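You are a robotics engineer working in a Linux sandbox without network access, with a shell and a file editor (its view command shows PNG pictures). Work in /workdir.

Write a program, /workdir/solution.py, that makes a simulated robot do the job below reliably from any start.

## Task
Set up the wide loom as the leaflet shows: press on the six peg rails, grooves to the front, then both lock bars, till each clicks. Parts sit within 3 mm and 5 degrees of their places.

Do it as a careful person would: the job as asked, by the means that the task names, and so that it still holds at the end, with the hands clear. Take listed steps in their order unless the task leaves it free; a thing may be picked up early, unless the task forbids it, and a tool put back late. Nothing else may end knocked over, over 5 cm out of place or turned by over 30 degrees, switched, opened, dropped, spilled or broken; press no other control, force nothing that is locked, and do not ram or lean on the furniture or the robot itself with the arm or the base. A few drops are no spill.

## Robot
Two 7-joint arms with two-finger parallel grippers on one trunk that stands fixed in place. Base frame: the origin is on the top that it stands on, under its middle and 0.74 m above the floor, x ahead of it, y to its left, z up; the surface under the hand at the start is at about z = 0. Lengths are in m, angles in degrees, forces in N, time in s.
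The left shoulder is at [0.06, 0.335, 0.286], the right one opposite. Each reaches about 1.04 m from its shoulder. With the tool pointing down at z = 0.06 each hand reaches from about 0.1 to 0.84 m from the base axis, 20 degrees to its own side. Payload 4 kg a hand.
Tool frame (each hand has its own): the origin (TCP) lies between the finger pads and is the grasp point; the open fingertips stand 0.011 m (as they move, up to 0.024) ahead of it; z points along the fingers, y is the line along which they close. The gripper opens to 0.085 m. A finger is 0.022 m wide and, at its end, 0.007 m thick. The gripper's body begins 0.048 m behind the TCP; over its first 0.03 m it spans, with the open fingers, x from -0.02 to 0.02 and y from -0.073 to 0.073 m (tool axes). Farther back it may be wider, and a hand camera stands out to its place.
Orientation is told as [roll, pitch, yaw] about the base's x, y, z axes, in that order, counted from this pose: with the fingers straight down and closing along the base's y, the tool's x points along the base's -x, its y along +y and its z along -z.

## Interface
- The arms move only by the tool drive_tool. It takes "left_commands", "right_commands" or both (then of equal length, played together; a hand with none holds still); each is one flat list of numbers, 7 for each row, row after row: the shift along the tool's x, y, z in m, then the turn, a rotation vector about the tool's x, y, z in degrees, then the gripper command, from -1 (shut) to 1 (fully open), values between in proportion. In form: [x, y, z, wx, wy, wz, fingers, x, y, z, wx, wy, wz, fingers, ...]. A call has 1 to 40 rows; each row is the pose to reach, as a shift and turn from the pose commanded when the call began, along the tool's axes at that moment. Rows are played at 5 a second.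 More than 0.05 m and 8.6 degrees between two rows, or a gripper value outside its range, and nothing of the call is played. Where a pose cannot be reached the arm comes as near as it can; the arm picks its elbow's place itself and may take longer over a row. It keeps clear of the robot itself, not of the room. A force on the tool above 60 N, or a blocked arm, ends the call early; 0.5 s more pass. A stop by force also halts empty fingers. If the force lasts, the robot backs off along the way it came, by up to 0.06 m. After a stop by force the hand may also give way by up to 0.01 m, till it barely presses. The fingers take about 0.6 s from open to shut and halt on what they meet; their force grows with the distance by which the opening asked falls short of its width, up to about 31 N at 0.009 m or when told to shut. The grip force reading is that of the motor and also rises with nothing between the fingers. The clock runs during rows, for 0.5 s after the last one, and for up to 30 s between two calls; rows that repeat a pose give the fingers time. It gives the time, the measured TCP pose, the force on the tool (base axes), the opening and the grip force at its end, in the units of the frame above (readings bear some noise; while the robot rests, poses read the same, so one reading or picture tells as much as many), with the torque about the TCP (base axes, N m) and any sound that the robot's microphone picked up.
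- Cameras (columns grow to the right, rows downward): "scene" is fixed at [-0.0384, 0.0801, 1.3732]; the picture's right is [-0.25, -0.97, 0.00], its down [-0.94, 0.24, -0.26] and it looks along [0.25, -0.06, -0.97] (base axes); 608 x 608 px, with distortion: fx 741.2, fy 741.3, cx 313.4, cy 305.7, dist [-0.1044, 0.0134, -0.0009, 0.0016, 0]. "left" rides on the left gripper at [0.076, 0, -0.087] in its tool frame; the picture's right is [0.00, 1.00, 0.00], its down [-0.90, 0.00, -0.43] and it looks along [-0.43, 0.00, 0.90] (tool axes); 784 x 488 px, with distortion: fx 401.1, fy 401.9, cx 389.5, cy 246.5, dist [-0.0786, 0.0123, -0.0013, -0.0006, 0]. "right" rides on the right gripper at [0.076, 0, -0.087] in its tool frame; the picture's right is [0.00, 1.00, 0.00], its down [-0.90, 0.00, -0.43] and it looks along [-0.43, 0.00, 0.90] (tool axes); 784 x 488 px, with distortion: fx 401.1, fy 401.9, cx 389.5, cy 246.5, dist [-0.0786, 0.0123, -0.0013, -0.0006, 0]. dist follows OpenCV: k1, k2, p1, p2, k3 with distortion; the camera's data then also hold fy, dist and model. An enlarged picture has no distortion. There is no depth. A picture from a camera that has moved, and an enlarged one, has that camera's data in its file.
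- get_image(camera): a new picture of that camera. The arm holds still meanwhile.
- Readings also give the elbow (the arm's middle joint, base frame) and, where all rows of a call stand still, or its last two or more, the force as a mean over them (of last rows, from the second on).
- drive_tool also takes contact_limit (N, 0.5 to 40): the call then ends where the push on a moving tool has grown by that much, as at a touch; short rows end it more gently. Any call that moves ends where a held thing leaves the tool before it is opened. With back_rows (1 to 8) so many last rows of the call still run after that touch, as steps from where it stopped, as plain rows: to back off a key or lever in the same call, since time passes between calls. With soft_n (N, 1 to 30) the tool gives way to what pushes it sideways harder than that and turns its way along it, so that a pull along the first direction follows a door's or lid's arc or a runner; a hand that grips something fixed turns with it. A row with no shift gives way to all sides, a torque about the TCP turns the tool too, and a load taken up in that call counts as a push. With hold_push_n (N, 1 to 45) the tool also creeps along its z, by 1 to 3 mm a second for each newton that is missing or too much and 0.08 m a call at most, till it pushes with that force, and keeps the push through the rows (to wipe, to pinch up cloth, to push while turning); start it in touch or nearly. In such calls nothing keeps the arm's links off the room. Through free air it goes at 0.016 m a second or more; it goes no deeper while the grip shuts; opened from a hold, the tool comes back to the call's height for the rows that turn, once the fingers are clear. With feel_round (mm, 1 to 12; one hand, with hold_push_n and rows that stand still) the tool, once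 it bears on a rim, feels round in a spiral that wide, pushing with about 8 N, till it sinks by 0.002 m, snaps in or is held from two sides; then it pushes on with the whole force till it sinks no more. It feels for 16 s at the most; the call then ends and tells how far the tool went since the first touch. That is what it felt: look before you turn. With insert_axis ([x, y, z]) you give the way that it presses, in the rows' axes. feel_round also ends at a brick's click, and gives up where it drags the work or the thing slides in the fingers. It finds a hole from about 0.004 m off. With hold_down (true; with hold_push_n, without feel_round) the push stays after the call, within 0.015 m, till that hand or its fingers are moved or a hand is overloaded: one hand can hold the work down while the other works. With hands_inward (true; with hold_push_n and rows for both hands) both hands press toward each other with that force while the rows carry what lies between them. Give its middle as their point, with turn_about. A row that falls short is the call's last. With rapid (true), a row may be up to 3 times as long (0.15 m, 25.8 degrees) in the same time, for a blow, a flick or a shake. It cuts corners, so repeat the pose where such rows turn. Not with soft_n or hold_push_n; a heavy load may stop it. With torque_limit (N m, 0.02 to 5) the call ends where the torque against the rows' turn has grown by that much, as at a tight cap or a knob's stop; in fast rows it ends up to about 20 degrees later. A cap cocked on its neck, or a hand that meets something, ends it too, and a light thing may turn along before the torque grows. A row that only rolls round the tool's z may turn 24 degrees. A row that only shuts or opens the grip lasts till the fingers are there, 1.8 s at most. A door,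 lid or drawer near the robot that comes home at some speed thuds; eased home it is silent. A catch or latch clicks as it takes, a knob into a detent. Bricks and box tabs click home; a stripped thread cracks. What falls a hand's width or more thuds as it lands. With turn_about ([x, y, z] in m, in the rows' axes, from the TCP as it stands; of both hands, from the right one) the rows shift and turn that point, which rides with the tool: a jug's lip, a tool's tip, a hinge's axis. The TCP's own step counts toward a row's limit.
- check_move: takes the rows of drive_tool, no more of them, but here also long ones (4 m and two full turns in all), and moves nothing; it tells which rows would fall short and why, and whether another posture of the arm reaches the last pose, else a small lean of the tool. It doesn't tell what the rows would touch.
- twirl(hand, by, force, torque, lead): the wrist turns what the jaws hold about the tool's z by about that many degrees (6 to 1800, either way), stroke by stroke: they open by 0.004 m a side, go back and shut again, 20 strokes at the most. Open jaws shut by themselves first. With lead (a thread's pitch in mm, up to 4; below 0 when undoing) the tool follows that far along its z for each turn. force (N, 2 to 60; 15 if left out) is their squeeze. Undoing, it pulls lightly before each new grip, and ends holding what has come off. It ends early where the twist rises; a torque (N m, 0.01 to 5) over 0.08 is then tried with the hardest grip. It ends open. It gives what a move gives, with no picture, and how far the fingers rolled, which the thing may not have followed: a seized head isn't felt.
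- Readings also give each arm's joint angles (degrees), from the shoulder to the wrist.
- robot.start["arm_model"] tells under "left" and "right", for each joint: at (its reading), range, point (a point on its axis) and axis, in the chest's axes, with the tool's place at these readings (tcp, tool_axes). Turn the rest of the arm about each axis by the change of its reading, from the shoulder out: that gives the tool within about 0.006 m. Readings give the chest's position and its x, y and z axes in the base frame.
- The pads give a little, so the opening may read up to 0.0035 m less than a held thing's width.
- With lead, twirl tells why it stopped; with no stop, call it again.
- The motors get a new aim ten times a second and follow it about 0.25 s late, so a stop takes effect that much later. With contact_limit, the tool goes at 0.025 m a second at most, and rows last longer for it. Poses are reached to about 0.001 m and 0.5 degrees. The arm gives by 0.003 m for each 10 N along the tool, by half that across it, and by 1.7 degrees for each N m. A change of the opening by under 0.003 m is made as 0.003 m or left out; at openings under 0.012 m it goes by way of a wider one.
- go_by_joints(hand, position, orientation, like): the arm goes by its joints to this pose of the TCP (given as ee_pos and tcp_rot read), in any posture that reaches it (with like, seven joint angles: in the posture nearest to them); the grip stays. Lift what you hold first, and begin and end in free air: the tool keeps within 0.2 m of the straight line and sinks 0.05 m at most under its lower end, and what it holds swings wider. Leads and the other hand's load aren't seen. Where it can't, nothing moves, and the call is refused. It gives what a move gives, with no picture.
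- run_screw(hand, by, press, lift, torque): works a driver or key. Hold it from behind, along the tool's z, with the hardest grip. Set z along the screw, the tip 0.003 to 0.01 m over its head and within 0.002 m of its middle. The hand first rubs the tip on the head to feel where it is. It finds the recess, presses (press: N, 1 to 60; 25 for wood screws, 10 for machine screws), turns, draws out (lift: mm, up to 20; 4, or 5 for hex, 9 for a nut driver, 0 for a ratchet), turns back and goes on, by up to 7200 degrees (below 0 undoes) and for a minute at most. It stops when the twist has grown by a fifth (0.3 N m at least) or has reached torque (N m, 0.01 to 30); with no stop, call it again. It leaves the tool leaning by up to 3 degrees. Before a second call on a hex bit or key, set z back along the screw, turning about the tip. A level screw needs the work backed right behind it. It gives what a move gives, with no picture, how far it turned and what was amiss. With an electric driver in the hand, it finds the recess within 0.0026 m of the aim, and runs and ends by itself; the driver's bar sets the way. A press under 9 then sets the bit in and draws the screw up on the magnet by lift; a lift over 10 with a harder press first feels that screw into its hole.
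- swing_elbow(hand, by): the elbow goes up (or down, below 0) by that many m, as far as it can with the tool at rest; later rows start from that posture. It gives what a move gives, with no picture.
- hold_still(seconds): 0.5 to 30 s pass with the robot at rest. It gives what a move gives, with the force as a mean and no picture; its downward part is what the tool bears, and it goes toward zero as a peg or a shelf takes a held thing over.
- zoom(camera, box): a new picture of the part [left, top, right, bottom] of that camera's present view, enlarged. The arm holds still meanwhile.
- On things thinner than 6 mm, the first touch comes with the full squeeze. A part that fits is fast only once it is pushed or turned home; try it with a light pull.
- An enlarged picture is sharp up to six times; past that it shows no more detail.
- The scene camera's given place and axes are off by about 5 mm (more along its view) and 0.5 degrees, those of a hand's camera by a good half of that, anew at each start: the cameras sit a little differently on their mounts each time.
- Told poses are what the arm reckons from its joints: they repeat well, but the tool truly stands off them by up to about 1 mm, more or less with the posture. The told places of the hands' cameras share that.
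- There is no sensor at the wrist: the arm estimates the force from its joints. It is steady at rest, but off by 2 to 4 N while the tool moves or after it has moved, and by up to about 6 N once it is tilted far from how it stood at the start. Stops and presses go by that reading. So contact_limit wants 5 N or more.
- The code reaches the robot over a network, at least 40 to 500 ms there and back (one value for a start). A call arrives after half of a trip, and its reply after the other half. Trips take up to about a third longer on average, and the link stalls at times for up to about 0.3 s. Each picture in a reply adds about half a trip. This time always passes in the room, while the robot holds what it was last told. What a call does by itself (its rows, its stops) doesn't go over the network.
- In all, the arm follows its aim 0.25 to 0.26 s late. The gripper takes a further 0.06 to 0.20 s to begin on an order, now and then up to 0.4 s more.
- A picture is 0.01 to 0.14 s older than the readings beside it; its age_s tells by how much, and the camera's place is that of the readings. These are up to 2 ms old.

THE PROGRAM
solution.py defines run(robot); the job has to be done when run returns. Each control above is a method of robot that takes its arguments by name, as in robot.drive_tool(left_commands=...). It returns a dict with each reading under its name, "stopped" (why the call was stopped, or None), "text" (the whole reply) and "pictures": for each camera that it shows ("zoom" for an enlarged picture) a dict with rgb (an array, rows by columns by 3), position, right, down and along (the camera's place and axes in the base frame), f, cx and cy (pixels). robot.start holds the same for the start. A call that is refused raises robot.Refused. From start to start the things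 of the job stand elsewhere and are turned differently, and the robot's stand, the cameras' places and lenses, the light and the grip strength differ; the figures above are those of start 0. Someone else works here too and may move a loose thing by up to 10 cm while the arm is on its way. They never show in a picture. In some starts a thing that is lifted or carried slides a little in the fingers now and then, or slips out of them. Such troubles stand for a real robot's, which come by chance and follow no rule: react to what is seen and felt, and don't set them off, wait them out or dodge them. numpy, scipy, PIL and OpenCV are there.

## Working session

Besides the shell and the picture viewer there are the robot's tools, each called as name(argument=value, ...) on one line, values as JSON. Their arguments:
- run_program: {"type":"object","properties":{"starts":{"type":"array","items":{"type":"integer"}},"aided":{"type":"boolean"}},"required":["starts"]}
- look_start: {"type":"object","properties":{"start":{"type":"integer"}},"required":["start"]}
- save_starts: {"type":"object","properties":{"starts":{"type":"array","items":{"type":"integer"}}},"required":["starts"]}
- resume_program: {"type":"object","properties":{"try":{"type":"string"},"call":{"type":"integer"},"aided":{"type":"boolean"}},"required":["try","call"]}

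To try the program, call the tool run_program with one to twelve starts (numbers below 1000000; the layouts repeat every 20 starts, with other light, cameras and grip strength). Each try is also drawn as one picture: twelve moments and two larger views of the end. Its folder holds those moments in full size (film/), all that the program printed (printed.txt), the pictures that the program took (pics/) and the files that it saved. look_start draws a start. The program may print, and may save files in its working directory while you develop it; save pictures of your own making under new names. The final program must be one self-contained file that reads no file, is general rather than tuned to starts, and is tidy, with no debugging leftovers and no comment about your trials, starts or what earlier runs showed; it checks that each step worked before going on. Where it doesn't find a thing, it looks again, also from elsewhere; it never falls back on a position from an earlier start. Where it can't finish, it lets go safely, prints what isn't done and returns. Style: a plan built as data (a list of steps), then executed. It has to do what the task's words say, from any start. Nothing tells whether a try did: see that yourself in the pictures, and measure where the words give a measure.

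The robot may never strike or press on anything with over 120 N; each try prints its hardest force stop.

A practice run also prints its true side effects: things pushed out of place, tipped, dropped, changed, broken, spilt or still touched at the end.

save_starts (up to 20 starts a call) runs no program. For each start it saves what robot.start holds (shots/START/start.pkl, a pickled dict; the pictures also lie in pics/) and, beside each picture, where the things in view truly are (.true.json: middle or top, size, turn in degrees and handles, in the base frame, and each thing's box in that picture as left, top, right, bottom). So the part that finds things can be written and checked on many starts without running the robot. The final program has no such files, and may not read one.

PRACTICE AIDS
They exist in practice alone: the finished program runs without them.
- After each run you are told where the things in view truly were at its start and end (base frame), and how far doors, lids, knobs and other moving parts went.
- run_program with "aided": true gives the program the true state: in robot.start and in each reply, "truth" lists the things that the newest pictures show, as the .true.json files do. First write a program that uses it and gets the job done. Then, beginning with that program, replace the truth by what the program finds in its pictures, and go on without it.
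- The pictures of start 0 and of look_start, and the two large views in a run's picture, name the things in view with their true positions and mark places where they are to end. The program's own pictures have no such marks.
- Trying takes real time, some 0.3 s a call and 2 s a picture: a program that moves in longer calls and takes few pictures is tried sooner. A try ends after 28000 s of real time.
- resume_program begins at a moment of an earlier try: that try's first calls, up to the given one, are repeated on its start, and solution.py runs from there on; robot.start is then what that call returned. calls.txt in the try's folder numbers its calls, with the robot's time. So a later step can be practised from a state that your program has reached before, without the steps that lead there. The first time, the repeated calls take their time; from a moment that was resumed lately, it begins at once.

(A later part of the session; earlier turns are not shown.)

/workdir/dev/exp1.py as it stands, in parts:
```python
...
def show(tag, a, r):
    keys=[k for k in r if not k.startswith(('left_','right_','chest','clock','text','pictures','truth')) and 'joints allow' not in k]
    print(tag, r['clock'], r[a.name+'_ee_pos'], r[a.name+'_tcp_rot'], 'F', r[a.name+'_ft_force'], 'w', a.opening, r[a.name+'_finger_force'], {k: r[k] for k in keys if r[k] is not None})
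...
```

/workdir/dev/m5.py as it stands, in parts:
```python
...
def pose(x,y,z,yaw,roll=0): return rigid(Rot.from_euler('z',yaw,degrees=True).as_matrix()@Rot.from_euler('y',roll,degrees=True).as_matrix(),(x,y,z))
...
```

```bash
cd /workdir; cat > dev/show.sh <<'EOF'
#!/bin/bash
# usage: show.sh run [from] [to]
sed -e "s/, 'stopped in row[^}]*}/}/" -e 's/; the commanded pose[^}]*}/}/' -e 's/; the commanded pose.*)$/)/' /workdir/runs/$1*/printed.txt | cut -c1-${W:-200} | sed -n "${2:-1},${3:-9999}p"
EOF
chmod +x dev/show.sh; dev/show.sh 007_start1 | head -190
```

```text
  14#6 plate [m0.86 q0.54 n496]
  22#9 sighting [m0.81 q0.61 n544]
  25#11 sighting [m0.85 q0.46 n604]
  28#13 sighting [m0.82 q0.60 n566]
  31#15 sighting [m0.84 q0.52 n615]
  31#15 mount right <-1.6 1.7 -2.5|y-0.1 p-0.2 r0.0> <228.6 22.4 16.0|y-93.3 p0.0 r0.0> 0.5353
  40#19 stock pink <276.5 -199.0 8.0|y-85.2 p0.0 r0.0>
  40#19 stock blue <287.5 -328.2 8.0|y-85.4 p0.0 r0.0>
  40#19 stock purple <414.7 -252.6 8.0|y4.8 p0.0 r0.0>
  40#19 stock pink <283.3 -264.7 12.6|y-85.4 p1.9 r-3.2>
  46#22 plate [m0.85 q0.63 n494]
  60#26 sighting [m0.81 q0.59 n597]
  66#29 sighting [m0.78 q0.63 n560]
  69#31 sighting [m0.78 q0.60 n559]
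  72#33 sighting [m0.88 q0.46 n576]
  72#33 mount left <-1.1 0.4 -3.8|y-0.1 p0.0 r0.3> <229.8 20.6 16.0|y-93.1 p0.0 r0.0> 0.63
  81#38 stock pink <276.5 -199.0 8.0|y-85.2 p0.0 r0.0>
  81#38 stock blue <287.5 -328.2 8.0|y-85.4 p0.0 r0.0>
  81#38 stock purple <414.7 -252.6 8.0|y4.8 p0.0 r0.0>
  81#38 stock pink <283.3 -264.7 12.6|y-85.4 p1.9 r-3.2>
  81#38 stock pink <243.2 225.4 8.0|y-100.7 p0.0 r0.0>
  81#38 stock blue <257.2 289.2 12.8|y-100.8 p2.2 r3.1>
  81#38 stock blue <269.9 352.2 11.3|y-100.8 p0.3 r0.6>
  81#38 stock purple <386.3 264.7 8.0|y169.3 p0.0 r0.0>
  84#40 examining [m0.99 q0.11 n378] <-1.1 1.3 0.1|y0.0 p-0.0 r-0.3>
  87#42 examining [m0.93 q0.22 n476] <-0.2 -0.2 -0.3|y0.1 p-0.0 r-0.3>
  87#42 examined pink 2 108 <243.3 226.1 7.0|y-100.6 p0.0 r0.4> <243.3 226.0 8.0|y-100.6 p0.0 r0.0>
  103#48 pick right [m0.99 q0.47 n412] <-1.3 -1.0 0.0|y-0.3 p-0.0 r-0.0> <0.0 -18.0 25.3|y90.0 p0.0 r180.0> 0 0.5857
  109#51 grip 0.012 [0.0001, 0.0001, -0.0004] [-0.4, -1.4, -0.4]
  112#54 load [m0.89 q0.36 n329] <-0.4 -0.1 -1.8|y-0.2 p-0.6 r-0.1>
  112#54 plate [m0.88 q0.41 n553]
  112#54 line up 2.73 <2.1 1.0 50.2|y-0.4 p-0.7 r-0.2> <228.3 22.7 16.1|y-93.3 p0.0 r0.0>
  115#56 load [m0.89 q0.36 n277] <-0.1 -0.3 0.6|y0.0 p-0.4 r1.0>
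  115#56 plate [m0.88 q0.43 n531]
  115#56 line up 0.65 <-0.4 -0.2 9.8|y0.2 p-0.5 r1.3> <228.3 22.7 16.3|y-93.3 p-0.0 r0.1>
  119#58 press [0.2149, 0.0979, 0.0421] [0.3, -1.0, 1.3] None
  120#59 press [0.2149, 0.098, 0.0419] [-0.5, -2.6, 6.7] None
  122#60 press [0.2148, 0.098, 0.0417] [-1.3, -4.7, 13.6] None
  123#61 press [0.2146, 0.098, 0.0409] [-2.4, -7.1, 19.9] snap
  124#62 press [0.2146, 0.098, 0.0409] [-2.7, -8.6, 24.8] None
pink rail in lane 1: clicked home
  132#68 examining [m0.98 q0.17 n473] <-0.3 -0.1 0.2|y-0.1 p0.0 r-0.0>
  139#71 examining [m0.94 q0.37 n481] <0.4 0.2 -0.2|y0.1 p-0.1 r-0.4>
  139#71 examined pink 2 202 <276.7 -199.1 7.5|y-85.2 p0.1 r-0.3> <276.7 -199.1 8.0|y-85.2 p0.0 r0.0>
  141#73 pick right [m1.00 q0.68 n418] <0.0 -0.2 0.0|y0.0 p0.0 r0.1> <0.0 18.0 25.3|y-90.0 p0.0 r180.0> 0 0.5452
  146#76 grip 0.012 [0.0009, 0.0004, -0.0001] [0.7, -1.3, -0.2]
  151#79 load [m0.86 q0.38 n322] <0.1 -1.1 -1.6|y0.0 p0.8 r0.2>
  151#79 plate [m0.92 q0.43 n897]
  151#79 line up 0.81 <-0.4 -0.6 50.2|y0.2 p0.7 r0.2> <228.7 22.0 16.1|y-93.3 p0.0 r-0.1>
  154#81 load [m0.91 q0.34 n357] <-0.4 0.0 0.2|y0.0 p0.8 r0.5>
  154#81 plate [m0.88 q0.64 n959]
  154#81 line up 0.64 <-0.1 0.4 10.3|y-0.3 p1.0 r0.6> <228.4 22.2 16.0|y-93.3 p0.1 r-0.1>
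  157#83 press [0.2489, 0.0363, 0.0417] [2.1, -3.4, 7.4] None
  159#84 press [0.2489, 0.0363, 0.0416] [1.5, -4.8, 12.8] None
  160#85 press [0.2489, 0.0363, 0.0415] [0.6, -6.4, 19.5] None
  161#86 press [0.2484, 0.0362, 0.0406] [0.1, -6.7, 23.3] snap
  163#87 press [0.2484, 0.0362, 0.0406] [-0.6, -8.2, 29.8] None
pink rail in lane 3: clicked home
  171#93 examining [m0.96 q0.25 n484] <-1.6 -1.0 -4.5|y0.3 p-1.8 r3.3>
  173#95 examining [m0.95 q0.25 n486] <-0.9 -1.3 -4.5|y0.3 p-1.9 r2.9>
  173#95 examined pink 2 187 <282.1 -263.8 7.4|y-85.2 p0.0 r0.1> <282.1 -263.8 8.0|y-85.2 p0.0 r0.0>
  175#97 pick right [m0.99 q0.65 n400] <0.4 -0.4 0.0|y0.0 p0.1 r0.1> <0.0 20.9 26.5|y-90.0 p0.0 r173.0> 0.42 0.5815
  180#100 grip 0.012 [0.0005, -0.0, 0.0002] [0.9, -0.7, -1.1]
  185#103 load [m0.95 q0.27 n318] <0.5 -0.8 -1.3|y-0.4 p-0.2 r0.1>
  185#103 plate [m0.90 q0.44 n1416]
  185#103 line up 1.2 <-0.8 -0.3 50.6|y-0.3 p-0.1 r0.1> <228.6 22.2 15.8|y-93.4 p0.0 r0.0>
  188#105 load [m0.87 q0.42 n312] <-0.7 0.6 0.6|y0.3 p0.7 r0.2>
  188#105 plate [m0.85 q0.63 n1336]
  188#105 line up 1.12 <0.8 0.3 11.0|y0.2 p0.6 r0.3> <228.7 22.2 15.9|y-93.3 p-0.0 r-0.1>
  189#107 load [m0.85 q0.45 n316] <0.1 -0.3 0.3|y0.0 p0.1 r0.2>
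  189#107 plate [m0.85 q0.61 n1307]
  189#107 line up 0.74 <-0.3 0.1 10.2|y-0.3 p0.2 r-0.1> <228.5 22.1 15.9|y-93.3 p-0.0 r-0.1>
  193#109 press [0.2477, -0.0237, 0.0434] [1.4, -3.6, 9.5] None
  194#110 press [0.2477, -0.0237, 0.0433] [0.4, -5.1, 18.1] None
  196#111 press [0.2476, -0.0239, 0.0424] [-0.5, -5.5, 21.6] snap
  197#112 press [0.2477, -0.0238, 0.0424] [-1.1, -6.3, 30.6] None
pink rail in lane 5: clicked home
  214#121 examining [m0.95 q0.21 n456] <-1.8 -1.6 -3.5|y0.2 p-0.4 r-0.7>
  216#123 examining [m0.89 q0.37 n375] <-0.9 -2.2 -3.1|y0.3 p-0.4 r-0.6>
  216#123 examined blue 2 60 <268.3 354.0 7.0|y-100.6 p-0.1 r0.1> <268.3 354.0 8.0|y-100.6 p0.0 r0.0>
  218#125 pick left [m0.99 q0.14 n440] <0.2 -0.4 -0.0|y-0.0 p0.0 r0.1> <0.0 20.9 26.5|y-90.0 p0.0 r173.0> 0.42 0.7321
  224#128 grip 0.012 [0.0007, 0.0, 0.0003] [-0.6, -1.1, 1.2]
  228#131 load [m0.94 q0.22 n267] <1.1 -1.5 -1.0|y0.4 p-0.6 r-0.5>
  228#131 plate [m0.82 q0.67 n1538]
  228#131 line up 3.53 <0.1 -3.5 50.3|y0.1 p-0.7 r-0.9> <230.1 20.7 16.1|y-93.1 p0.1 r0.3>
  231#133 load [m0.90 q0.29 n275] <0.3 -0.0 -0.0|y-0.0 p0.1 r-0.3>
  231#133 plate [m0.75 q0.75 n1493]
  231#133 line up 0.96 <-0.8 0.6 10.4|y0.1 p0.5 r0.2> <229.9 20.6 15.7|y-93.1 p-0.0 r0.0>
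  235#135 press [0.2545, 0.0651, 0.0434] [-2.2, 1.1, 9.9] None
  236#136 press [0.2542, 0.0648, 0.0425] [-3.3, 2.2, 16.3] snap
  238#137 press [0.2542, 0.0648, 0.0425] [-3.7, 3.1, 23.8] None
blue rail in lane 2: clicked home
  245#142 examining [m0.94 q0.22 n468] <-0.5 -1.2 -4.9|y0.0 p-2.3 r-3.3>
  248#144 examining [m0.89 q0.34 n470] <0.2 -2.0 -4.7|y0.1 p-2.2 r-3.1>
  248#144 examined blue 2 53 <255.9 289.9 7.3|y-100.6 p-0.0 r0.2> <255.9 289.9 8.0|y-100.6 p0.0 r0.0>
  250#146 pick left [m0.98 q0.15 n409] <-0.0 -0.6 -0.0|y-0.1 p0.1 r0.1> <0.0 23.8 27.2|y-90.0 p0.0 r166.0> 0.84 0.9942
  255#149 grip 0.012 [0.0005, -0.0002, -0.0001] [1.0, -1.1, 0.4]
  260#152 load [m0.91 q0.25 n251] <0.6 -0.5 -0.5|y-0.1 p-0.1 r-0.1>
  260#152 plate [m0.63 q1.04 n2000]
  260#152 line up 1.01 <0.9 -1.0 49.9|y-0.1 p0.3 r0.4> <230.2 20.8 15.9|y-93.1 p0.0 r-0.2>
  264#154 load [m0.89 q0.37 n256] <0.3 -0.2 -0.3|y0.2 p0.1 r0.0>
  264#154 plate [m0.65 q1.07 n1946]
  264#154 line up 0.29 <0.0 0.3 10.6|y-0.0 p-0.1 r-0.2> <229.8 20.7 15.7|y-93.1 p0.0 r-0.0>
  270#156 press [0.2536, 0.0047, 0.046] [-1.5, 1.5, 13.6] None
  272#157 press [0.2536, 0.0047, 0.046] [-2.2, 2.8, 21.4] None
  273#158 press [0.2536, 0.0047, 0.0459] [-2.8, 4.2, 28.7] None
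  274#159 press [0.2535, 0.0047, 0.0458] [-3.5, 5.5, 36.1] None
  276#160 REPLY left {'stopped': 'stopped in row 3 (left hand): the force on the tool passed its limit at 60 N (the readings are from after the stop)} [0.2539, 0.0053, 0.0419] [27.9, 45.0, -34.3, 109.
  276#160 press [0.2539, 0.0053, 0.0419] [-0.8, -1.2, 3.0] None
  277#161 REPLY left {'stops so far': '1, the hardest at 60 N'} [0.254, 0.0053, 0.042] [27.9, 45.0, -34.3, 109.0, 18.8, 42.5, -67.6]
  278#162 REPLY left {'stops so far': '1, the hardest at 60 N'} [0.2545, 0.0052, 0.0562] [27.3, 43.5, -35.2, 108.6, 17.8, 44.5, -67.0]
  278#163 load [m0.88 q0.38 n248] <-0.0 -1.0 2.9|y0.2 p-0.2 r-0.4>
  278#163 plate [m0.67 q1.03 n1943]
  278#163 line up 0.65 <-0.4 -0.1 15.3|y0.1 p-0.3 r0.0> <229.8 20.5 15.9|y-93.1 p0.0 r0.0>
  282#164 REPLY left {'stops so far': '1, the hardest at 60 N'} [0.2536, 0.0046, 0.0509] [27.8, 44.1, -34.8, 108.6, 18.0, 43.8, -67.3]
  282#165 load [m0.90 q0.38 n248] <0.5 0.4 0.3|y-0.0 p-0.0 r-0.0>
  282#165 plate [m0.62 q1.10 n1961]
  282#165 line up 0.89 <0.7 -0.7 10.5|y0.1 p-0.4 r0.0> <229.9 20.6 15.6|y-93.1 p0.0 r0.0>
  287#166 REPLY left {'stops so far': '1, the hardest at 60 N'} [0.2542, 0.0048, 0.0421] [28.0, 45.2, -34.2, 108.7, 18.4, 42.8, -67.1]
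  289#167 REPLY left {'stops so far': '1, the hardest at 60 N'} [0.2539, 0.0049, 0.0419] [28.3, 44.8, -33.9, 109.3, 18.7, 42.0, -67.5]
  289#167 press [0.2539, 0.0049, 0.0419] [-1.7, 0.9, 13.4] None
  290#168 REPLY left {'stops so far': '1, the hardest at 60 N'} [0.2539, 0.0049, 0.0418] [28.4, 44.7, -33.8, 109.4, 18.8, 41.9, -67.5]
  290#168 press [0.2539, 0.0049, 0.0418] [-2.4, 2.3, 21.0] None
  291#169 REPLY left {'stops so far': '1, the hardest at 60 N'} [0.2539, 0.0049, 0.0418] [28.5, 44.7, -33.7, 109.4, 18.8, 41.9, -67.5]
  291#169 press [0.2539, 0.0049, 0.0418] [-3.2, 3.8, 28.6] None
  292#170 REPLY left {'stops so far': '1, the hardest at 60 N'} [0.2538, 0.0048, 0.0418] [28.6, 44.6, -33.7, 109.4, 18.8, 41.8, -67.6]
  292#170 press [0.2538, 0.0048, 0.0418] [-3.8, 4.8, 33.4] None
  294#171 REPLY left {'stops so far': '1, the hardest at 60 N'} [0.2538, 0.0048, 0.0417] [28.7, 44.6, -33.6, 109.5, 18.8, 41.8, -67.6]
  294#171 press [0.2538, 0.0048, 0.0417] [-4.6, 6.2, 40.9] None
  295#172 REPLY left {'stops so far': '1, the hardest at 60 N'} [0.254, 0.0048, 0.042] [28.4, 44.7, -33.7, 109.2, 18.5, 42.1, -67.2]
  297#173 REPLY left {'stops so far': '1, the hardest at 60 N'} [0.2537, 0.0047, 0.0539] [28.0, 43.4, -34.4, 108.8, 17.5, 43.9, -66.8]
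  297#174 load [m0.89 q0.37 n251] <-0.2 0.0 -0.0|y0.1 p-0.1 r-0.2>
  297#174 plate [m0.67 q1.04 n1955]
  297#174 line up 0.44 <0.3 -0.4 13.4|y0.0 p-0.1 r-0.1> <229.9 20.5 15.6|y-93.1 p0.0 r-0.0>
  302#175 REPLY left {'stops so far': '1, the hardest at 60 N'} [0.2536, 0.005, 0.042] [28.6, 44.6, -33.5, 109.3, 18.2, 42.0, -67.0]
  303#176 REPLY left {'stops so far': '1, the hardest at 60 N'} [0.2536, 0.005, 0.0419] [28.6, 44.6, -33.4, 109.4, 18.2, 41.9, -67.0]
  303#176 press [0.2536, 0.005, 0.0419] [-1.9, 0.6, 13.7] None
  304#177 REPLY left {'stops so far': '1, the hardest at 60 N'} [0.2535, 0.005, 0.0419] [28.7, 44.5, -33.4, 109.4, 18.2, 41.8, -67.0]
  304#177 press [0.2535, 0.005, 0.0419] [-2.5, 1.7, 18.7] None
  306#178 REPLY left {'stops so far': '1, the hardest at 60 N'} [0.2535, 0.005, 0.0418] [28.8, 44.5, -33.3, 109.4, 18.2, 41.7, -67.1]
  306#178 press [0.2535, 0.005, 0.0418] [-3.3, 3.2, 26.1] None
  307#179 REPLY left {'stops so far': '1, the hardest at 60 N'} [0.2535, 0.005, 0.0418] [28.9, 44.4, -33.2, 109.5, 18.3, 41.7, -67.1]
  307#179 press [0.2535, 0.005, 0.0418] [-4.2, 4.6, 33.6] None
  308#180 REPLY left {'stops so far': '1, the hardest at 60 N'} [0.2534, 0.0049, 0.0417] [29.0, 44.4, -33.1, 109.5, 18.3, 41.6, -67.2]
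  308#180 press [0.2534, 0.0049, 0.0417] [-5.1, 6.0, 41.2] None
  310#181 REPLY left {'stops so far': '1, the hardest at 60 N'} [0.2536, 0.005, 0.0419] [28.0, 45.0, -34.5, 109.2, 19.3, 42.2, -67.9]
  311#182 REPLY left {'stops so far': '1, the hardest at 60 N'} [0.2541, 0.005, 0.0562] [27.4, 43.4, -35.4, 108.7, 18.1, 44.4, -67.4]
press on the blue rail in lane 4: the blue rail in lane 4 did not click
  313#183 REPLY left {'stops so far': '1, the hardest at 60 N'} [0.254, 0.0053, 0.0957] [25.7, 39.1, -37.7, 107.0, 15.1, 50.0, -65.8]
  315#184 REPLY left {'stops so far': '1, the hardest at 60 N'} [0.3019, -0.1963, 0.0883] [44.9, 56.8, -31.2, 65.3, 14.1, 68.3, -75.0]
  316#185 REPLY left {'stops so far': '1, the hardest at 60 N'} [0.3007, -0.1965, 0.0479] [44.9, 60.2, -31.2, 66.7, 15.9, 64.2, -75.5]
  318#186 REPLY left {'stops so far': '1, the hardest at 60 N'} [0.3015, -0.1961, 0.0341] [45.0, 61.3, -30.8, 67.1, 16.1, 62.8, -75.3]
  319#187 REPLY left {'stops so far': '1, the hardest at 60 N'} [0.3017, -0.1958, 0.0339] [44.9, 61.3, -30.8, 67.1, 16.1, 62.8, -75.2]
  321#188 REPLY left {'stops so far': '1, the hardest at 60 N'} [0.3126, -0.1956, 0.0779] [44.3, 58.4, -31.2, 64.0, 14.7, 68.5, -74.1]
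  322#189 REPLY left {'stops so far': '1, the hardest at 60 N'} [0.3126, -0.1957, 0.0898] [44.4, 57.5, -31.3, 63.4, 14.3, 69.9, -74.1]
  323#190 REPLY left {'stops so far': '1, the hardest at 60 N'} [0.3125, -0.1958, 0.1299] [44.6, 54.8, -31.6, 61.0, 13.1, 74.7, -74.1]
  327#191 REPLY left {'stops so far': '1, the hardest at 60 N'} [0.2288, 0.2275, 0.2032] [-4.6, -4.1, -24.7, 132.0, -8.7, 56.0, -54.7]
  330#192 REPLY left {'stops so far': '1, the hardest at 60 N'} [0.1504, 0.62, 0.2692] [-37.7, 1.7, 37.0, 112.6, -1.4, 66.2, 2.5]
  334#193 REPLY left {'stops so far': '1, the hardest at 60 N'} [0.1503, 0.6201, 0.2691] [-85.5, 2.7, -12.7, 111.3, 0.3, 66.1, -0.1]
  336#194 REPLY right {'stops so far': '1, the hardest at 60 N'} [0.2942, -0.2093, 0.2005] [-8.5, 4.3, -37.2, 125.3, 3.3, 51.3, -60.7]
  336#195 plate [m0.90 q0.45 n687]
  339#196 REPLY right {'stops so far': '1, the hardest at 60 N'} [0.2602, -0.0884, 0.1195] [17.2, 24.5, -42.4, 125.2, 25.8, 39.2, -73.2]
  339#197 examining [m0.94 q0.24 n478] <-0.1 -0.5 -0.4|y-0.2 p-0.2 r-0.6>
  341#198 REPLY right {'stops so far': '1, the hardest at 60 N'} [0.2785, -0.3075, 0.1204] [-34.9, 13.6, -47.1, 140.2, 19.2, 32.1, -23.1]
  341#199 examining [m0.91 q0.35 n472] <0.1 -0.2 -0.5|y-0.0 p-0.0 r-0.0>
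  341#199 examined blue 2 126 <275.9 -197.3 7.3|y-85.6 p0.0 r-0.6> <275.9 -197.3 8.0|y-85.6 p0.0 r0.0>
  343#200 REPLY right {'stops so far': '1, the hardest at 60 N'} [0.2939, -0.1952, 0.0906] [0.2, 23.7, -37.8, 135.0, 30.9, 29.3, -58.8]
  343#201 pick right [m1.00 q0.31 n414] <0.2 -0.5 -0.0|y-0.0 p0.0 r0.1> <0.0 18.0 25.3|y-90.0 p0.0 r180.0> 0 0.5453
  345#202 REPLY right {'stops so far': '1, the hardest at 60 N'} [0.2933, -0.1965, 0.055] [7.4, 28.7, -28.5, 137.6, 39.0, 20.8, -65.6]
  347#203 REPLY right {'stops so far': '1, the hardest at 60 N'} [0.2933, -0.1964, 0.0335] [13.8, 31.8, -20.9, 138.5, 44.1, 15.8, -70.1]
  349#204 REPLY right {'stops so far': '1, the hardest at 60 N'} [0.2932, -0.1964, 0.0334] [13.8, 31.9, -20.8, 138.5, 44.2, 15.7, -70.1]
  349#204 grip 0.012 [-0.0002, -0.0002, 0.0001] [-0.1, -1.0, -0.6]
  351#205 REPLY right {'stops so far': '1, the hardest at 60 N'} [0.2937, -0.1969, 0.0935] [-0.5, 23.1, -37.9, 134.8, 29.1, 29.9, -56.3]
  353#206 REPLY right {'stops so far': '1, the hardest at 60 N'} [0.2468, 0.0068, 0.0937] [37.0, 32.8, -33.3, 114.8, 27.4, 39.9, -90.8]
  353#207 load [m0.89 q0.33 n377] <-0.0 0.2 -2.1|y-0.1 p1.5 r0.9>
  353#207 plate [m0.80 q0.78 n1700]
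  353#207 line up 0.87 <-0.7 0.9 49.8|y-0.0 p1.4 r1.3> <229.1 22.2 16.5|y-93.4 p0.0 r-0.1>
  356#208 REPLY right {'stops so far': '1, the hardest at 60 N'} [0.2464, 0.0065, 0.053] [39.3, 38.2, -29.7, 115.2, 29.9, 35.7, -92.2]
  356#209 load [m0.89 q0.39 n375] <-0.2 -0.2 -0.5|y0.0 p1.0 r0.4>
  356#209 plate [m0.71 q0.91 n1919]
  356#209 line up 0.02 <-0.0 -0.0 9.6|y-0.0 p1.0 r0.4> <228.7 22.3 15.9|y-93.4 p0.0 r-0.0>
  358#210 REPLY right {'stops so far': '1, the hardest at 60 N'} [0.2463, 0.0068, 0.0451] [40.1, 39.1, -28.7, 115.5, 30.7, 34.4, -92.9]
  360#211 REPLY right {'stops so far': '1, the hardest at 60 N'} [0.2461, 0.0069, 0.0448] [40.8, 38.9, -28.2, 115.6, 30.9, 34.1, -93.5]
  360#211 press [0.2461, 0.0069, 0.0448] [0.2, -2.4, 9.6] None
  361#212 REPLY right {'stops so far': '1, the hardest at 60 N'} [0.2464, 0.0068, 0.0438] [40.9, 39.0, -28.1, 115.7, 31.0, 34.1, -93.5]
  361#212 press [0.2464, 0.0068, 0.0438] [0.2, -3.5, 13.6] None
  362#213 REPLY right {'stops so far': '1, the hardest at 60 N'} [0.2465, 0.0068, 0.0437] [40.8, 39.1, -28.1, 115.6, 30.9, 34.1, -93.4]
  362#213 press [0.2465, 0.0068, 0.0437] [-0.4, -5.1, 21.7] None
  364#214 REPLY right {'stops so far': '1, the hardest at 60 N'} [0.2465, 0.0068, 0.0436] [40.7, 39.1, -28.2, 115.6, 30.8, 34.2, -93.2]
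  364#214 press [0.2465, 0.0068, 0.0436] [-0.8, -6.5, 28.9] None
```

```bash
cd /workdir && sed -i 's/ and .joints allow. not in k}/ and "joints allow" not in k and "stops so far" not in k and not k.startswith("stopped in")}/' dev/log.py && dev/show.sh 007_start1 191 | grep -v "REPLY [a-z]* {'stops so far" | head -90
```

```text
  365#215 REPLY right {'heard': 'snap', 'stops so far': '1, the hardest at 60 N'} [0.2463, 0.0068, 0.0404] [41.0, 39.2, -27.5, 116.3, 31.5, 32.6, -93.8]
  365#215 press [0.2463, 0.0068, 0.0404] [-1.7, -5.5, 25.9] snap
  366#216 press [0.2462, 0.0067, 0.0403] [-2.7, -7.2, 33.7] None
  367#217 REPLY right {'heard': 'pop', 'stops so far': '1, the hardest at 60 N'} [0.2466, 0.0067, 0.0411] [40.5, 39.5, -28.0, 115.6, 30.7, 33.6, -92.9]
blue rail in lane 4: clicked home
  374#222 examining [m0.93 q0.27 n479] <0.4 -0.0 -0.3|y0.1 p-0.1 r-0.7>
  377#224 examining [m0.88 q0.40 n473] <0.9 -0.7 -0.5|y0.3 p-0.0 r-0.3>
  377#224 examined blue 2 99 <287.2 -328.9 7.2|y-85.2 p0.1 r-0.1> <287.2 -328.9 8.0|y-85.2 p0.0 r0.0>
  379#226 pick right [m1.00 q0.36 n407] <-0.1 0.1 -0.0|y-0.1 p0.1 r0.1> <0.0 20.9 26.5|y-90.0 p0.0 r173.0> 0.42 0.5771
  384#229 grip 0.012 [-0.0001, -0.0002, 0.0002] [0.7, -2.5, 0.0]
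  389#232 load [m0.88 q0.41 n313] <-0.2 -0.4 -0.8|y-0.3 p-0.6 r0.1>
  389#232 plate [m0.82 q0.80 n2411]
  389#232 line up 1.17 <0.3 -1.2 50.2|y-0.0 p-0.4 r0.4> <229.0 22.7 15.9|y-93.3 p-0.1 r-0.1>
  392#234 load [m0.85 q0.52 n317] <0.1 0.2 0.1|y0.1 p0.2 r0.1>
  392#234 plate [m0.62 q1.21 n1906]
  392#234 line up 0.74 <0.7 -0.4 9.5|y-0.0 p0.1 r0.2> <229.0 22.5 16.2|y-93.3 p-0.2 r-0.4>
  399#236 press [0.2456, -0.0536, 0.0438] [-0.7, 0.9, 4.6] None
  400#237 press [0.2457, -0.0536, 0.0435] [-1.5, 1.1, 12.0] None
  402#238 REPLY right {'heard': 'snap', 'stops so far': '1, the hardest at 60 N'} [0.2455, -0.0536, 0.0425] [30.7, 36.8, -27.8, 122.8, 21.8, 29.4, -76.8]
  402#238 press [0.2455, -0.0536, 0.0425] [-3.8, -0.3, 18.0] snap
  403#239 press [0.2455, -0.0536, 0.0425] [-4.6, -1.5, 25.9] None
blue rail in lane 6: clicked home
  418#247 examining [m1.00 q0.03 n245] <-0.3 0.2 -0.5|y0.0 p0.1 r0.9>
  420#249 examining [m1.00 q0.02 n310] <-0.3 -1.0 0.2|y0.2 p-0.1 r0.4>
  420#249 examined purple 2 0 <386.7 264.7 7.9|y169.4 p0.1 r0.5> <386.7 264.7 8.0|y169.4 p0.0 r0.0>
  428#252 pick left [m0.99 q0.18 n330] <0.3 -0.1 -0.0|y0.0 p0.1 r-0.0> <0.0 22.0 36.8|y-90.0 p0.0 r180.0> 1.008 1.183
  432#255 grip 0.0099 [0.0002, -0.0004, 0.0003] [-0.5, 0.0, 1.7]
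  437#258 load [m0.97 q0.20 n270] <-0.9 -0.9 0.0|y-0.1 p-0.8 r-0.1>
  437#258 plate [m0.82 q0.86 n2303]
  437#258 line up 2.28 <1.0 -2.3 48.4|y-0.2 p-0.8 r-0.3> <230.4 21.5 15.9|y-93.1 p0.0 r-0.5>
  440#260 load [m0.98 q0.17 n267] <0.1 0.4 -0.2|y-0.0 p0.4 r0.0>
  440#260 plate [m0.70 q1.15 n2142]
  440#260 line up 0.79 <0.3 0.8 20.8|y-0.2 p0.9 r-0.4> <230.9 21.7 15.0|y-93.1 p0.3 r-0.0>
  448#262 press [0.1454, 0.0038, 0.058] [-1.9, 1.0, 15.1] None
  449#263 REPLY left {'heard': 'snap', 'stops so far': '1, the hardest at 60 N'} [0.1452, 0.0037, 0.057] [34.9, 45.5, -58.9, 125.6, 60.7, 44.1, -42.1]
  449#263 press [0.1452, 0.0037, 0.057] [-1.9, 2.4, 21.6] snap
  450#264 press [0.1451, 0.0036, 0.0569] [-1.5, 3.6, 29.3] None
front lock bar: clicked home
  464#270 REPLY left {'left hand out of reach, approached as far as the arm can': "row 2 (row 2: the arm would meet the robot's body; short by 0.022 m and 5.0 degrees)", 'stops so far': '1, the hardes
press on the back lock bar: the left arm did not get through (it fell short)
  465#271 REPLY left {'left hand out of reach, approached as far as the arm can': "row 1 (row 1: the arm would meet the robot's body; short by 0.025 m and 7.0 degrees)", 'stops so far': '1, the hardes
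press on the back lock bar: the left arm did not get through (it fell short)
  466#272 REPLY left {'left hand out of reach, approached as far as the arm can': "row 1 (row 1: the arm would meet the robot's body; short by 0.025 m and 7.0 degrees)", 'stops so far': '1, the hardes
press on the back lock bar: the left arm did not get through (it fell short)
  467#273 REPLY left {'left hand out of reach, approached as far as the arm can': "row 1 (row 1: the arm would meet the robot's body; short by 0.025 m and 7.0 degrees)", 'stops so far': '1, the hardes
press on the back lock bar: the left arm did not get through (it fell short)
  468#274 REPLY left {'left hand out of reach, approached as far as the arm can': "row 1 (row 1: the arm would meet the robot's body; short by 0.025 m and 7.0 degrees)", 'stops so far': '1, the hardes
press on the back lock bar: the left arm did not get through (it fell short)
  468#275 REPLY left {'left hand out of reach, approached as far as the arm can': "row 1 (row 1: the arm would meet the robot's body; short by 0.025 m and 7.0 degrees)", 'stops so far': '1, the hardes
press on the back lock bar: the left arm did not get through (it fell short)
  469#276 REPLY left {'left hand out of reach, approached as far as the arm can': "row 1 (row 1: the arm would meet the robot's body; short by 0.025 m and 7.0 degrees)", 'stops so far': '1, the hardes
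press on the back lock bar: the left arm did not get through (it fell short)
  470#277 REPLY left {'left hand out of reach, approached as far as the arm can': "row 1 (row 1: the arm would meet the robot's body; short by 0.025 m and 7.0 degrees)", 'stops so far': '1, the hardes
press on the back lock bar: the left arm did not get through (it fell short)
  471#278 REPLY left {'left hand out of reach, approached as far as the arm can': "row 1 (row 1: the arm would meet the robot's body; short by 0.025 m and 7.0 degrees)", 'stops so far': '1, the hardes
press on the back lock bar: the left arm did not get through (it fell short)
  472#279 REPLY left {'left hand out of reach, approached as far as the arm can': "row 1 (row 1: the arm would meet the robot's body; short by 0.025 m and 7.0 degrees)", 'stops so far': '1, the hardes
press on the back lock bar: the left arm did not get through (it fell short)
Not done: press on the back lock bar; inspect the loom; clear the hands
cpu 29.3
```

```bash
cd /workdir && dev/show.sh 007_start3 | grep -v "REPLY [a-z]* {'stops so far" | sed -n 22,110p
```

```text
  79#38 stock blue <263.8 338.7 8.0|y-88.5 p0.0 r0.0>
  79#38 stock purple <398.9 277.6 8.0|y-178.2 p0.0 r0.0>
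  90#43 plate None
  101#47 examining [m0.97 q0.21 n391] <0.2 1.2 -0.1|y0.0 p-0.2 r-0.1>
  103#49 examining [m0.94 q0.35 n504] <0.2 1.9 -0.1|y0.1 p-0.1 r-0.1>
  103#49 examined pink 2 148 <269.1 208.2 8.0|y-88.3 p-0.1 r-0.7> <269.1 208.3 8.0|y-88.3 p0.0 r0.0>
  117#54 pick right [m0.81 q1.44 n508] <-0.3 -2.4 0.0|y0.0 p0.1 r0.1> <0.0 18.0 25.3|y-90.0 p0.0 r180.0> 0 0.5709
  122#57 grip 0.012 [0.0003, -0.0001, 0.0004] [1.9, 0.3, 0.1]
  126#60 load [m0.92 q0.37 n288] <-0.7 -0.2 -1.3|y-0.0 p-1.2 r0.1>
  126#60 plate [m0.85 q0.53 n551]
  126#60 line up 0.7 <0.2 0.7 50.9|y0.1 p-1.1 r-0.2> <273.3 19.8 16.4|y-96.6 p-0.0 r0.1>
  128#62 load [m0.89 q0.36 n273] <0.4 -0.2 1.1|y-0.0 p1.7 r0.3>
  128#62 plate [m0.86 q0.57 n502]
  128#62 line up 0.51 <0.1 0.5 10.4|y0.1 p1.4 r0.7> <273.5 19.7 16.2|y-96.6 p0.0 r0.0>
  132#64 press [0.2999, 0.0922, 0.0448] [0.2, -4.1, 12.2] None
  133#65 press [0.2999, 0.0922, 0.0448] [-1.7, -5.3, 18.0] None
  135#66 press [0.2998, 0.0922, 0.0447] [-2.7, -6.9, 24.1] None
  136#67 press [0.2997, 0.0922, 0.0446] [-3.7, -8.6, 30.1] None
  137#68 press [0.2997, 0.0922, 0.0445] [-4.6, -9.8, 34.0] None
  138#69 press [0.2997, 0.0925, 0.0437] [-5.5, -10.5, 38.9] None
  140#70 press [0.2999, 0.092, 0.0405] [-3.5, -11.0, 36.2] snap
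  141#71 press [0.2999, 0.0919, 0.0404] [-4.4, -12.7, 42.3] None
  142#72 REPLY right {'heard': 'pop'} [0.2999, 0.092, 0.0406] [45.0, 46.0, -25.2, 97.7, 28.5, 42.4, -91.4]
press on the pink rail in lane 1: the right arm did not get through (it fell short)
  150#78 examining [m0.96 q0.50 n472] <-0.1 0.4 -0.1|y0.0 p-0.1 r-0.1>
  152#80 examining [m0.93 q0.70 n378] <-0.1 0.4 -0.7|y0.1 p-0.1 r-0.8>
  152#80 examined pink 2 154 <273.5 -184.5 7.7|y-90.0 p-0.0 r-0.6> <273.5 -184.4 8.0|y-90.0 p0.0 r0.0>
  154#82 pick right [m0.69 q1.65 n512] <-0.1 -0.2 0.0|y-0.0 p0.1 r0.0> <0.0 18.0 25.3|y-90.0 p0.0 r180.0> 0 0.5245
  160#85 grip 0.012 [-0.0004, 0.0006, 0.0001] [1.0, -0.2, 1.6]
  163#87 REPLY right {'stopped': 'stopped in row 4 (right hand): the held thing left the tool} [0.2947, -0.0694, 0.0942] [30.0, 27.7, -24.0, 120.7, 19.4, 35.5, -70.4]
press on the pink rail in lane 1: the right arm did not get through (stopped in row 4 (right hand): the held thing left the tool)
  165#90 plate [m0.88 q0.50 n802]
  168#92 examining [m0.91 q0.41 n454] <-0.2 -0.2 -0.1|y-0.1 p-0.1 r1.2>
  170#94 examining [m0.87 q0.45 n453] <-0.3 0.0 -0.4|y0.1 p-0.2 r-0.5>
  170#94 examined pink 2 123 <276.4 -120.4 -0.0|y-91.9 p0.1 r0.4> <276.4 -120.4 0.0|y-92.0 p0.0 r0.0>
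  172#96 pick right [m1.00 q0.67 n495] <-0.1 -0.3 -0.0|y0.0 p0.1 r0.1> <0.0 18.0 25.3|y-90.0 p0.0 r180.0> 0 0.3823
  176#98 REPLY right {'stopped': "stopped in row 5 (right hand): the force on the tool changed by as much as was asked} [0.295, -0.121, 0.0312] [30.4, 33.4, -14.7, 130.7, 26.1, 18.4, -69.9]
press on the pink rail in lane 1: the fingers met something on the way down
  180#102 examining [m0.93 q0.38 n458] <0.3 0.3 -0.3|y-0.1 p-0.2 r1.2>
  182#104 examining [m0.86 q0.46 n450] <-0.3 0.3 -0.6|y0.2 p-0.3 r-0.4>
  182#104 examined pink 2 121 <276.7 -120.4 0.3|y-91.9 p0.0 r0.5> <276.7 -120.4 0.0|y-91.9 p0.0 r0.0>
  184#106 pick right [m1.00 q0.63 n495] <-0.3 -0.6 -0.0|y-0.0 p0.1 r0.0> <0.0 18.0 25.3|y-90.0 p0.0 r180.0> 0 0.3811
  188#108 REPLY right {'stopped': "stopped in row 6 (right hand): the force on the tool changed by as much as was asked} [0.2948, -0.1205, 0.0301] [31.9, 33.4, -12.9, 130.7, 23.3, 18.1, -66.9]
press on the pink rail in lane 1: the fingers met something on the way down
  192#112 examining [m0.89 q0.47 n456] <0.3 0.2 -0.2|y-0.0 p-0.1 r1.2>
  195#114 examining [m0.87 q0.43 n453] <0.1 0.4 -0.7|y0.2 p-0.3 r-0.4>
  195#114 examined pink 2 128 <276.5 -120.4 -0.1|y-92.0 p-0.0 r0.1> <276.5 -120.5 0.0|y-91.9 p0.0 r0.0>
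  197#116 pick right [m1.00 q0.66 n495] <-0.1 -0.6 -0.0|y-0.0 p0.1 r0.0> <0.0 18.0 25.3|y-90.0 p0.0 r180.0> 0 0.382
  202#119 grip 0.012 [0.0001, 0.0002, 0.0008] [-0.1, -1.4, 3.8]
  206#122 load [m0.90 q0.46 n243] <-1.4 -5.9 -6.4|y0.5 p-12.5 r3.1>
  206#122 plate [m0.83 q0.70 n578]
  206#122 line up 4.85 <-0.7 -4.9 44.9|y0.3 p-12.5 r2.9> <273.3 20.6 16.2|y-96.4 p0.0 r0.0>
  209#124 load [m0.85 q0.46 n139] <1.3 4.2 1.7|y0.2 p4.8 r0.2>
  209#124 plate [m0.89 q0.40 n492]
  209#124 line up 4.47 <0.9 4.5 14.2|y0.6 p4.3 r0.3> <273.3 20.4 16.2|y-96.5 p0.0 r-0.0>
  210#126 load [m0.60 q1.00 n170] <-1.2 0.2 0.7|y-0.8 p1.7 r0.2>
  210#126 plate [m0.91 q0.36 n494]
  210#126 line up 3.28 <-1.3 3.3 14.6|y-1.1 p3.6 r0.2> <273.4 20.7 16.1|y-96.5 p0.1 r0.0>
  212#127 REPLY right {'stopped': "stopped in row 2 (right hand): the force on the tool changed by as much as was asked} [0.2998, 0.0949, 0.0636] [57.5, 42.3, -11.6, 95.3, 20.5, 46.2, -87.2]
press on the pink rail in lane 1: the right arm did not get through (stopped in row 2 (right hand): the force on the tool changed by as much as was asked)
  224#136 plate [m0.85 q0.60 n757]
  226#138 examining [m0.96 q0.47 n470] <-0.3 -1.6 -10.9|y0.2 p-5.7 r-0.2>
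  229#140 examining [m0.92 q0.71 n470] <0.4 -1.9 -11.3|y-0.2 p-5.8 r-1.0>
  229#140 examined pink 2 182 <274.0 -185.7 7.5|y-89.4 p-0.0 r-0.2> <274.0 -185.7 8.0|y-89.4 p0.0 r0.0>
  231#142 pick right [m0.71 q1.64 n494] <-0.0 -0.7 0.0|y0.0 p0.1 r0.0> <0.0 18.0 25.3|y-90.0 p0.0 r180.0> 0 0.5234
  236#145 grip 0.012 [-0.0002, -0.0002, -0.0] [1.0, -0.5, 0.6]
  240#148 load [m0.72 q0.76 n258] <-0.2 1.2 -6.4|y-0.2 p8.0 r0.1>
  240#148 plate [m0.86 q0.64 n566]
  240#148 line up 1.23 <-0.2 1.2 46.0|y-0.2 p7.9 r0.1> <273.2 20.3 16.3|y-96.4 p0.0 r-0.0>
  243#149 REPLY right {'stopped': "stopped in row 4 (right hand): the force on the tool changed by as much as was asked} [0.3023, 0.0931, 0.0678] [44.8, 43.9, -18.6, 92.7, 8.9, 48.3, -71.2]
press on the pink rail in lane 1: the right arm did not get through (stopped in row 4 (right hand): the force on the tool changed by as much as was asked)
  256#158 plate [m0.85 q0.59 n749]
  258#160 examining [m0.97 q0.46 n470] <-0.3 -2.1 -10.8|y0.1 p-5.9 r-0.6>
  260#162 examining [m0.90 q0.59 n380] <1.5 -0.7 -8.8|y-0.6 p-4.6 r-1.4>
  260#162 examined pink 2 137 <272.6 -184.4 7.4|y-89.9 p-0.0 r-0.5> <272.6 -184.4 8.0|y-89.9 p0.0 r0.0>
  270#166 pick left [m0.99 q0.94 n473] <0.8 1.6 -0.0|y-0.1 p0.0 r-0.0> <0.0 18.0 25.3|y-90.0 p0.0 r180.0> 0 0.5277
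  275#169 grip 0.012 [-0.0004, 0.0005, 0.0004] [0.5, -0.4, 0.9]
  280#172 load [m0.87 q0.58 n232] <1.1 -9.7 -8.4|y-0.9 p-10.8 r-2.7>
  280#172 plate [m0.84 q0.63 n627]
  280#172 line up 11.77 <0.3 -11.8 43.2|y-0.6 p-10.7 r-3.2> <274.8 19.2 15.7|y-96.4 p-0.0 r0.0>
  282#175 load [m0.88 q0.42 n232] <-1.8 -2.8 -5.5|y1.6 p-1.5 r4.8>
  282#175 plate [m0.66 q1.07 n643]
  282#175 line up 5.13 <-2.5 -3.3 47.7|y1.7 p-1.4 r4.9> <274.7 18.6 14.6|y-96.9 p-0.2 r-0.0>
  286#177 load [m0.91 q0.28 n138] <2.5 0.6 0.3|y1.4 p20.2 r-4.3>
  286#177 plate [m0.83 q0.55 n588]
  286#177 line up 4.92 <3.2 1.2 9.2|y1.2 p20.0 r-4.6> <275.2 19.1 16.1|y-96.5 p-0.0 r0.1>
  287#178 REPLY left {'stopped': "stopped in row 3 (left hand): the force on the tool changed by as much as was asked} [0.3096, 0.0889, 0.0655] [-91.8, -42.9, -114.7, 128.6, -63.2, 41.5, 27.9]
press on the pink rail in lane 1: the left arm did not get through (stopped in row 3 (left hand): the force on the tool changed by as much as was asked)
  294#182 REPLY left {'stopped': "stopped in row 5 (left hand): the force on the tool changed by as much as was asked} [0.3077, -0.1842, 0.0494] [-95.4, -65.7, -120.8, 69.8, -56.5, 80.1, -25.6]
```

```bash
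cd /workdir && sed -n 150,165p runs/007_start1/calls.txt && cat > solution.py <<'EOF'
import numpy as np
def show(r, tag):
    for t in r.get('truth') or []:
        if 'blue' in t['name'] and abs(t['centre'][1]-0.007)<0.02 or 'plate' in t['name']:
            print(tag, t['name'], t['centre'], t['yaw'], t['tilt'], t['foot_top_z'])
def run(robot):
    r=robot.get_image(camera='left'); show(r,'hover'); print(r['left_ee_pos'], r['left_tcp_rot'])
    from scipy.spatial.transform import Rotation as Rot
    R=Rot.from_euler('xyz',r['left_tcp_rot'],degrees=True).as_matrix()@np.diag([-1.,1,-1])
    for d in (.005,.002,.002,.002,.002,.002,.002,.002,.002):
        v=R.T@[0,0,-d]
        r=robot.drive_tool(left_commands=[float(x) for s in (.5,1,1,1) for x in (*(v*s),0,0,0,-1)])
        print(d, r['left_ee_pos'], r['left_tcp_rot'], r['left_ft_force'], r['left_ft_torque'], r['left_gripper_width'], r['left_finger_force'], r.get('heard'))
        show(robot.get_image(camera='left'),'   ')
EOF
python3 - <<'EOF'
import glob
for r in ('007_start1','007_start3','007_start0'):
    fs=sorted(glob.glob(f'/workdir/runs/{r}/pics/*.png')); print(r,' '.join(f"{i}:{f.split('/')[-1][:-4]}" for i,f in enumerate(fs)))
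EOF
```

```text
150 256.9 s drive_tool
151 259.6 s drive_tool
152 259.8 s get_image
153 264.2 s drive_tool
154 264.4 s get_image
155 269.2 s drive_tool
156 270.4 s drive_tool
157 271.7 s drive_tool
158 272.9 s drive_tool
159 274.2 s drive_tool
160 275.6 s drive_tool
161 276.8 s drive_tool
162 278.5 s drive_tool
163 278.7 s get_image
164 282.4 s drive_tool
165 282.6 s get_image
007_start1 0:000_left 1:000_right 2:000_scene 3:001_scene 4:008_right 5:012_right 6:014_right 7:017_right 8:019_right 9:022_right 10:024_right 11:028_left 12:034_left 13:038_left 14:040_left 15:043_left 16:047_left 17:049_left 18:052_left 19:054_left 20:062_right 21:069_right 22:072_right 23:086_right 24:090_right 25:092_right 26:100_right 27:102_right 28:116_right 29:118_right 30:120_right 31:127_right 32:130_right 33:132_right 34:148_left 35:150_left 36:152_left 37:159_left 38:161_left 39:171_left 40:174_left 41:176_left 42:182_left 43:185_left 44:195_left 45:197_left 46:207_left 47:230_right 48:232_right 49:234_right 50:236_right 51:243_right 52:245_right 53:259_right 54:261_right 55:263_right 56:270_right 57:272_right 58:286_left 59:288_left 60:292_left 61:298_left 62:300_left
007_start3 0:000_left 1:000_right 2:000_scene 3:001_scene 4:007_right 5:011_right 6:014_right 7:016_right 8:019_right 9:021_right 10:024_right 11:028_left 12:034_left 13:038_left 14:040_left 15:043_left 16:047_left 17:049_left 18:053_scene 19:055_right 20:061_left 21:063_left 22:070_right 23:077_right 24:079_right 25:098_right 26:100_right 27:102_right 28:112_right 29:114_right 30:116_right 31:118_right 32:125_right 33:127_right 34:129_right 35:136_right 36:138_right 37:141_right 38:147_right 39:150_right 40:152_right 41:163_right 42:165_right 43:167_right 44:169_right 45:176_right 46:187_right 47:189_right 48:192_right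 49:196_left 50:203_left 51:206_left 52:208_left 53:222_right 54:224_right 55:226_right 56:228_right 57:235_right 58:245_right 59:248_right 60:250_right 61:254_left 62:261_left 63:268_scene 64:270_right 65:273_left 66:275_left 67:278_left 68:295_right 69:297_right 70:299_right 71:305_left
007_start0 0:000_left 1:000_right 2:000_scene 3:001_scene 4:008_right 5:012_right 6:014_right 7:017_right 8:019_right 9:022_right 10:024_right 11:029_left 12:035_left 13:039_left 14:041_left 15:044_left 16:048_left 17:050_left 18:053_left 19:055_left 20:057_left 21:065_left 22:068_left 23:087_right 24:089_right 25:091_right 26:095_right 27:097_right 28:099_right 29:101_right 30:109_right 31:111_right 32:126_right 33:128_right 34:134_left 35:153_right 36:155_right 37:158_right 38:160_right 39:168_right 40:170_right 41:172_right 42:190_left 43:195_left 44:197_left 45:203_left 46:206_left 47:208_left 48:220_left 49:230_left 50:255_right 51:258_left 52:260_left 53:262_left 54:269_left 55:271_left 56:273_left 57:286_left 58:292_right 59:294_right 60:301_right 61:303_right 62:317_right 63:319_right 64:321_right 65:327_right 66:329_right 67:333_right 68:334_right 69:336_right 70:338_right 71:341_right 72:342_right 73:344_right 74:346_right 75:349_right 76:358_right 77:360_right 78:362_right 79:364_right 80:370_right 81:373_right 82:376_right 83:377_right 84:379_right 85:381_right 86:384_right 87:385_right 88:387_right 89:389_right 90:393_right 91:401_right 92:403_right 93:405_right 94:407_right 95:413_right 96:416_right 97:419_right 98:420_right 99:422_right 100:424_right 101:427_right 102:428_right 103:430_right 104:432_right 105:435_right 106:444_right 107:446_right 108:448_right 109:450_right 110:456_right 111:458_right 112:461_right 113:462_right 114:464_right 115:466_right 116:470_right 117:471_right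 118:473_right 119:475_right 120:478_right 121:486_right 122:488_right 123:490_right 124:492_right 125:501_right 126:503_right 127:505_right 128:507_right 129:509_right 130:511_right 131:513_right 132:515_right 133:517_right 134:519_right 135:521_right
```

resume_program(try="007_start1", call=154, aided=true)

```text
start 1: the program crashed; ended at 265 s after 1 calls; force stops 0; side effects: wl rail3 is still touched; picture: runs/008_start1/film.png
truly, at the start (base frame, m): wide loom plate middle [0.228, 0.022, 0.017], turned -93.0 degrees; pink peg rail middle [0.242, 0.227, 0.019], turned -101.0 degrees; blue peg rail middle [0.267, 0.355, 0.019], turned -101.0 degrees; pink peg rail middle [0.282, -0.264, 0.019], turned -85.0 degrees; blue peg rail middle [0.254, 0.291, 0.019], turned -101.0 degrees; pink peg rail middle [0.276, -0.199, 0.019], turned -85.0 degrees; blue peg rail middle [0.287, -0.329, 0.019], turned -85.0 degrees; purple lock bar middle [0.385, 0.266, 0.021], turned -101.0 degrees; purple lock bar middle [0.414, -0.253, 0.021], turned -85.0 degrees; wide loom leaflet middle [0.567, 0.0, 0.133], turned -91.0 degrees; left rail board middle [0.282, 0.286, 0.004], turned -101.0 degrees; right rail board middle [0.31, -0.262, 0.004], turned -85.0 degrees; yellow tie-dyed t-shirt middle [0.256, 0.571, 0.034], its own corners (two of the hem, then the upper outer ends) [[0.336, 0.579, 0.002], [0.264, 0.568, 0.001], [0.207, 0.669, 0.001], [0.311, 0.495, 0.001]], the middle of its top edge [0.168, 0.595, 0.008], 20% lying open
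truly, at the end (base frame, m): wide loom plate middle [0.229, 0.022, 0.017], turned -93.0 degrees; pink peg rail middle [0.233, 0.097, 0.027], turned -93.0 degrees; blue peg rail middle [0.231, 0.067, 0.027], turned -94.0 degrees; pink peg rail middle [0.226, -0.023, 0.027], turned -93.0 degrees; blue peg rail middle [0.229, 0.007, 0.039], turned -93.0 degrees; pink peg rail middle [0.23, 0.037, 0.027], turned -93.0 degrees; blue peg rail middle [0.287, -0.329, 0.019], turned -85.0 degrees; purple lock bar middle [0.385, 0.266, 0.021], turned -101.0 degrees; purple lock bar middle [0.414, -0.253, 0.021], turned -85.0 degrees; right rail board middle [0.31, -0.262, 0.004], turned -85.0 degrees; left rail board middle [0.282, 0.286, 0.004], turned -101.0 degrees; wide loom leaflet middle [0.567, 0.0, 0.133], turned -91.0 degrees
hover wide loom plate [0.229, 0.022, 0.017] -93.0 0 [0.0, 0.033]
hover blue peg rail [0.229, 0.007, 0.039] -93.0 0 [0.027, 0.051]
Traceback (most recent call last):
  File "solution.py", line 7, in run
    r=robot.get_image(camera='left'); show(r,'hover'); print(r['left_ee_pos'], r['left_tcp_rot'])
                                                             ~^^^^^^^^^^^^^^^
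KeyError: 'left_ee_pos'
```

```bash
cd /workdir && sed -i "s/show(r,'hover'); print/show(r,'hover'); r=robot.hold_still(seconds=0.5); print/" solution.py
```

```text
(no output)
```

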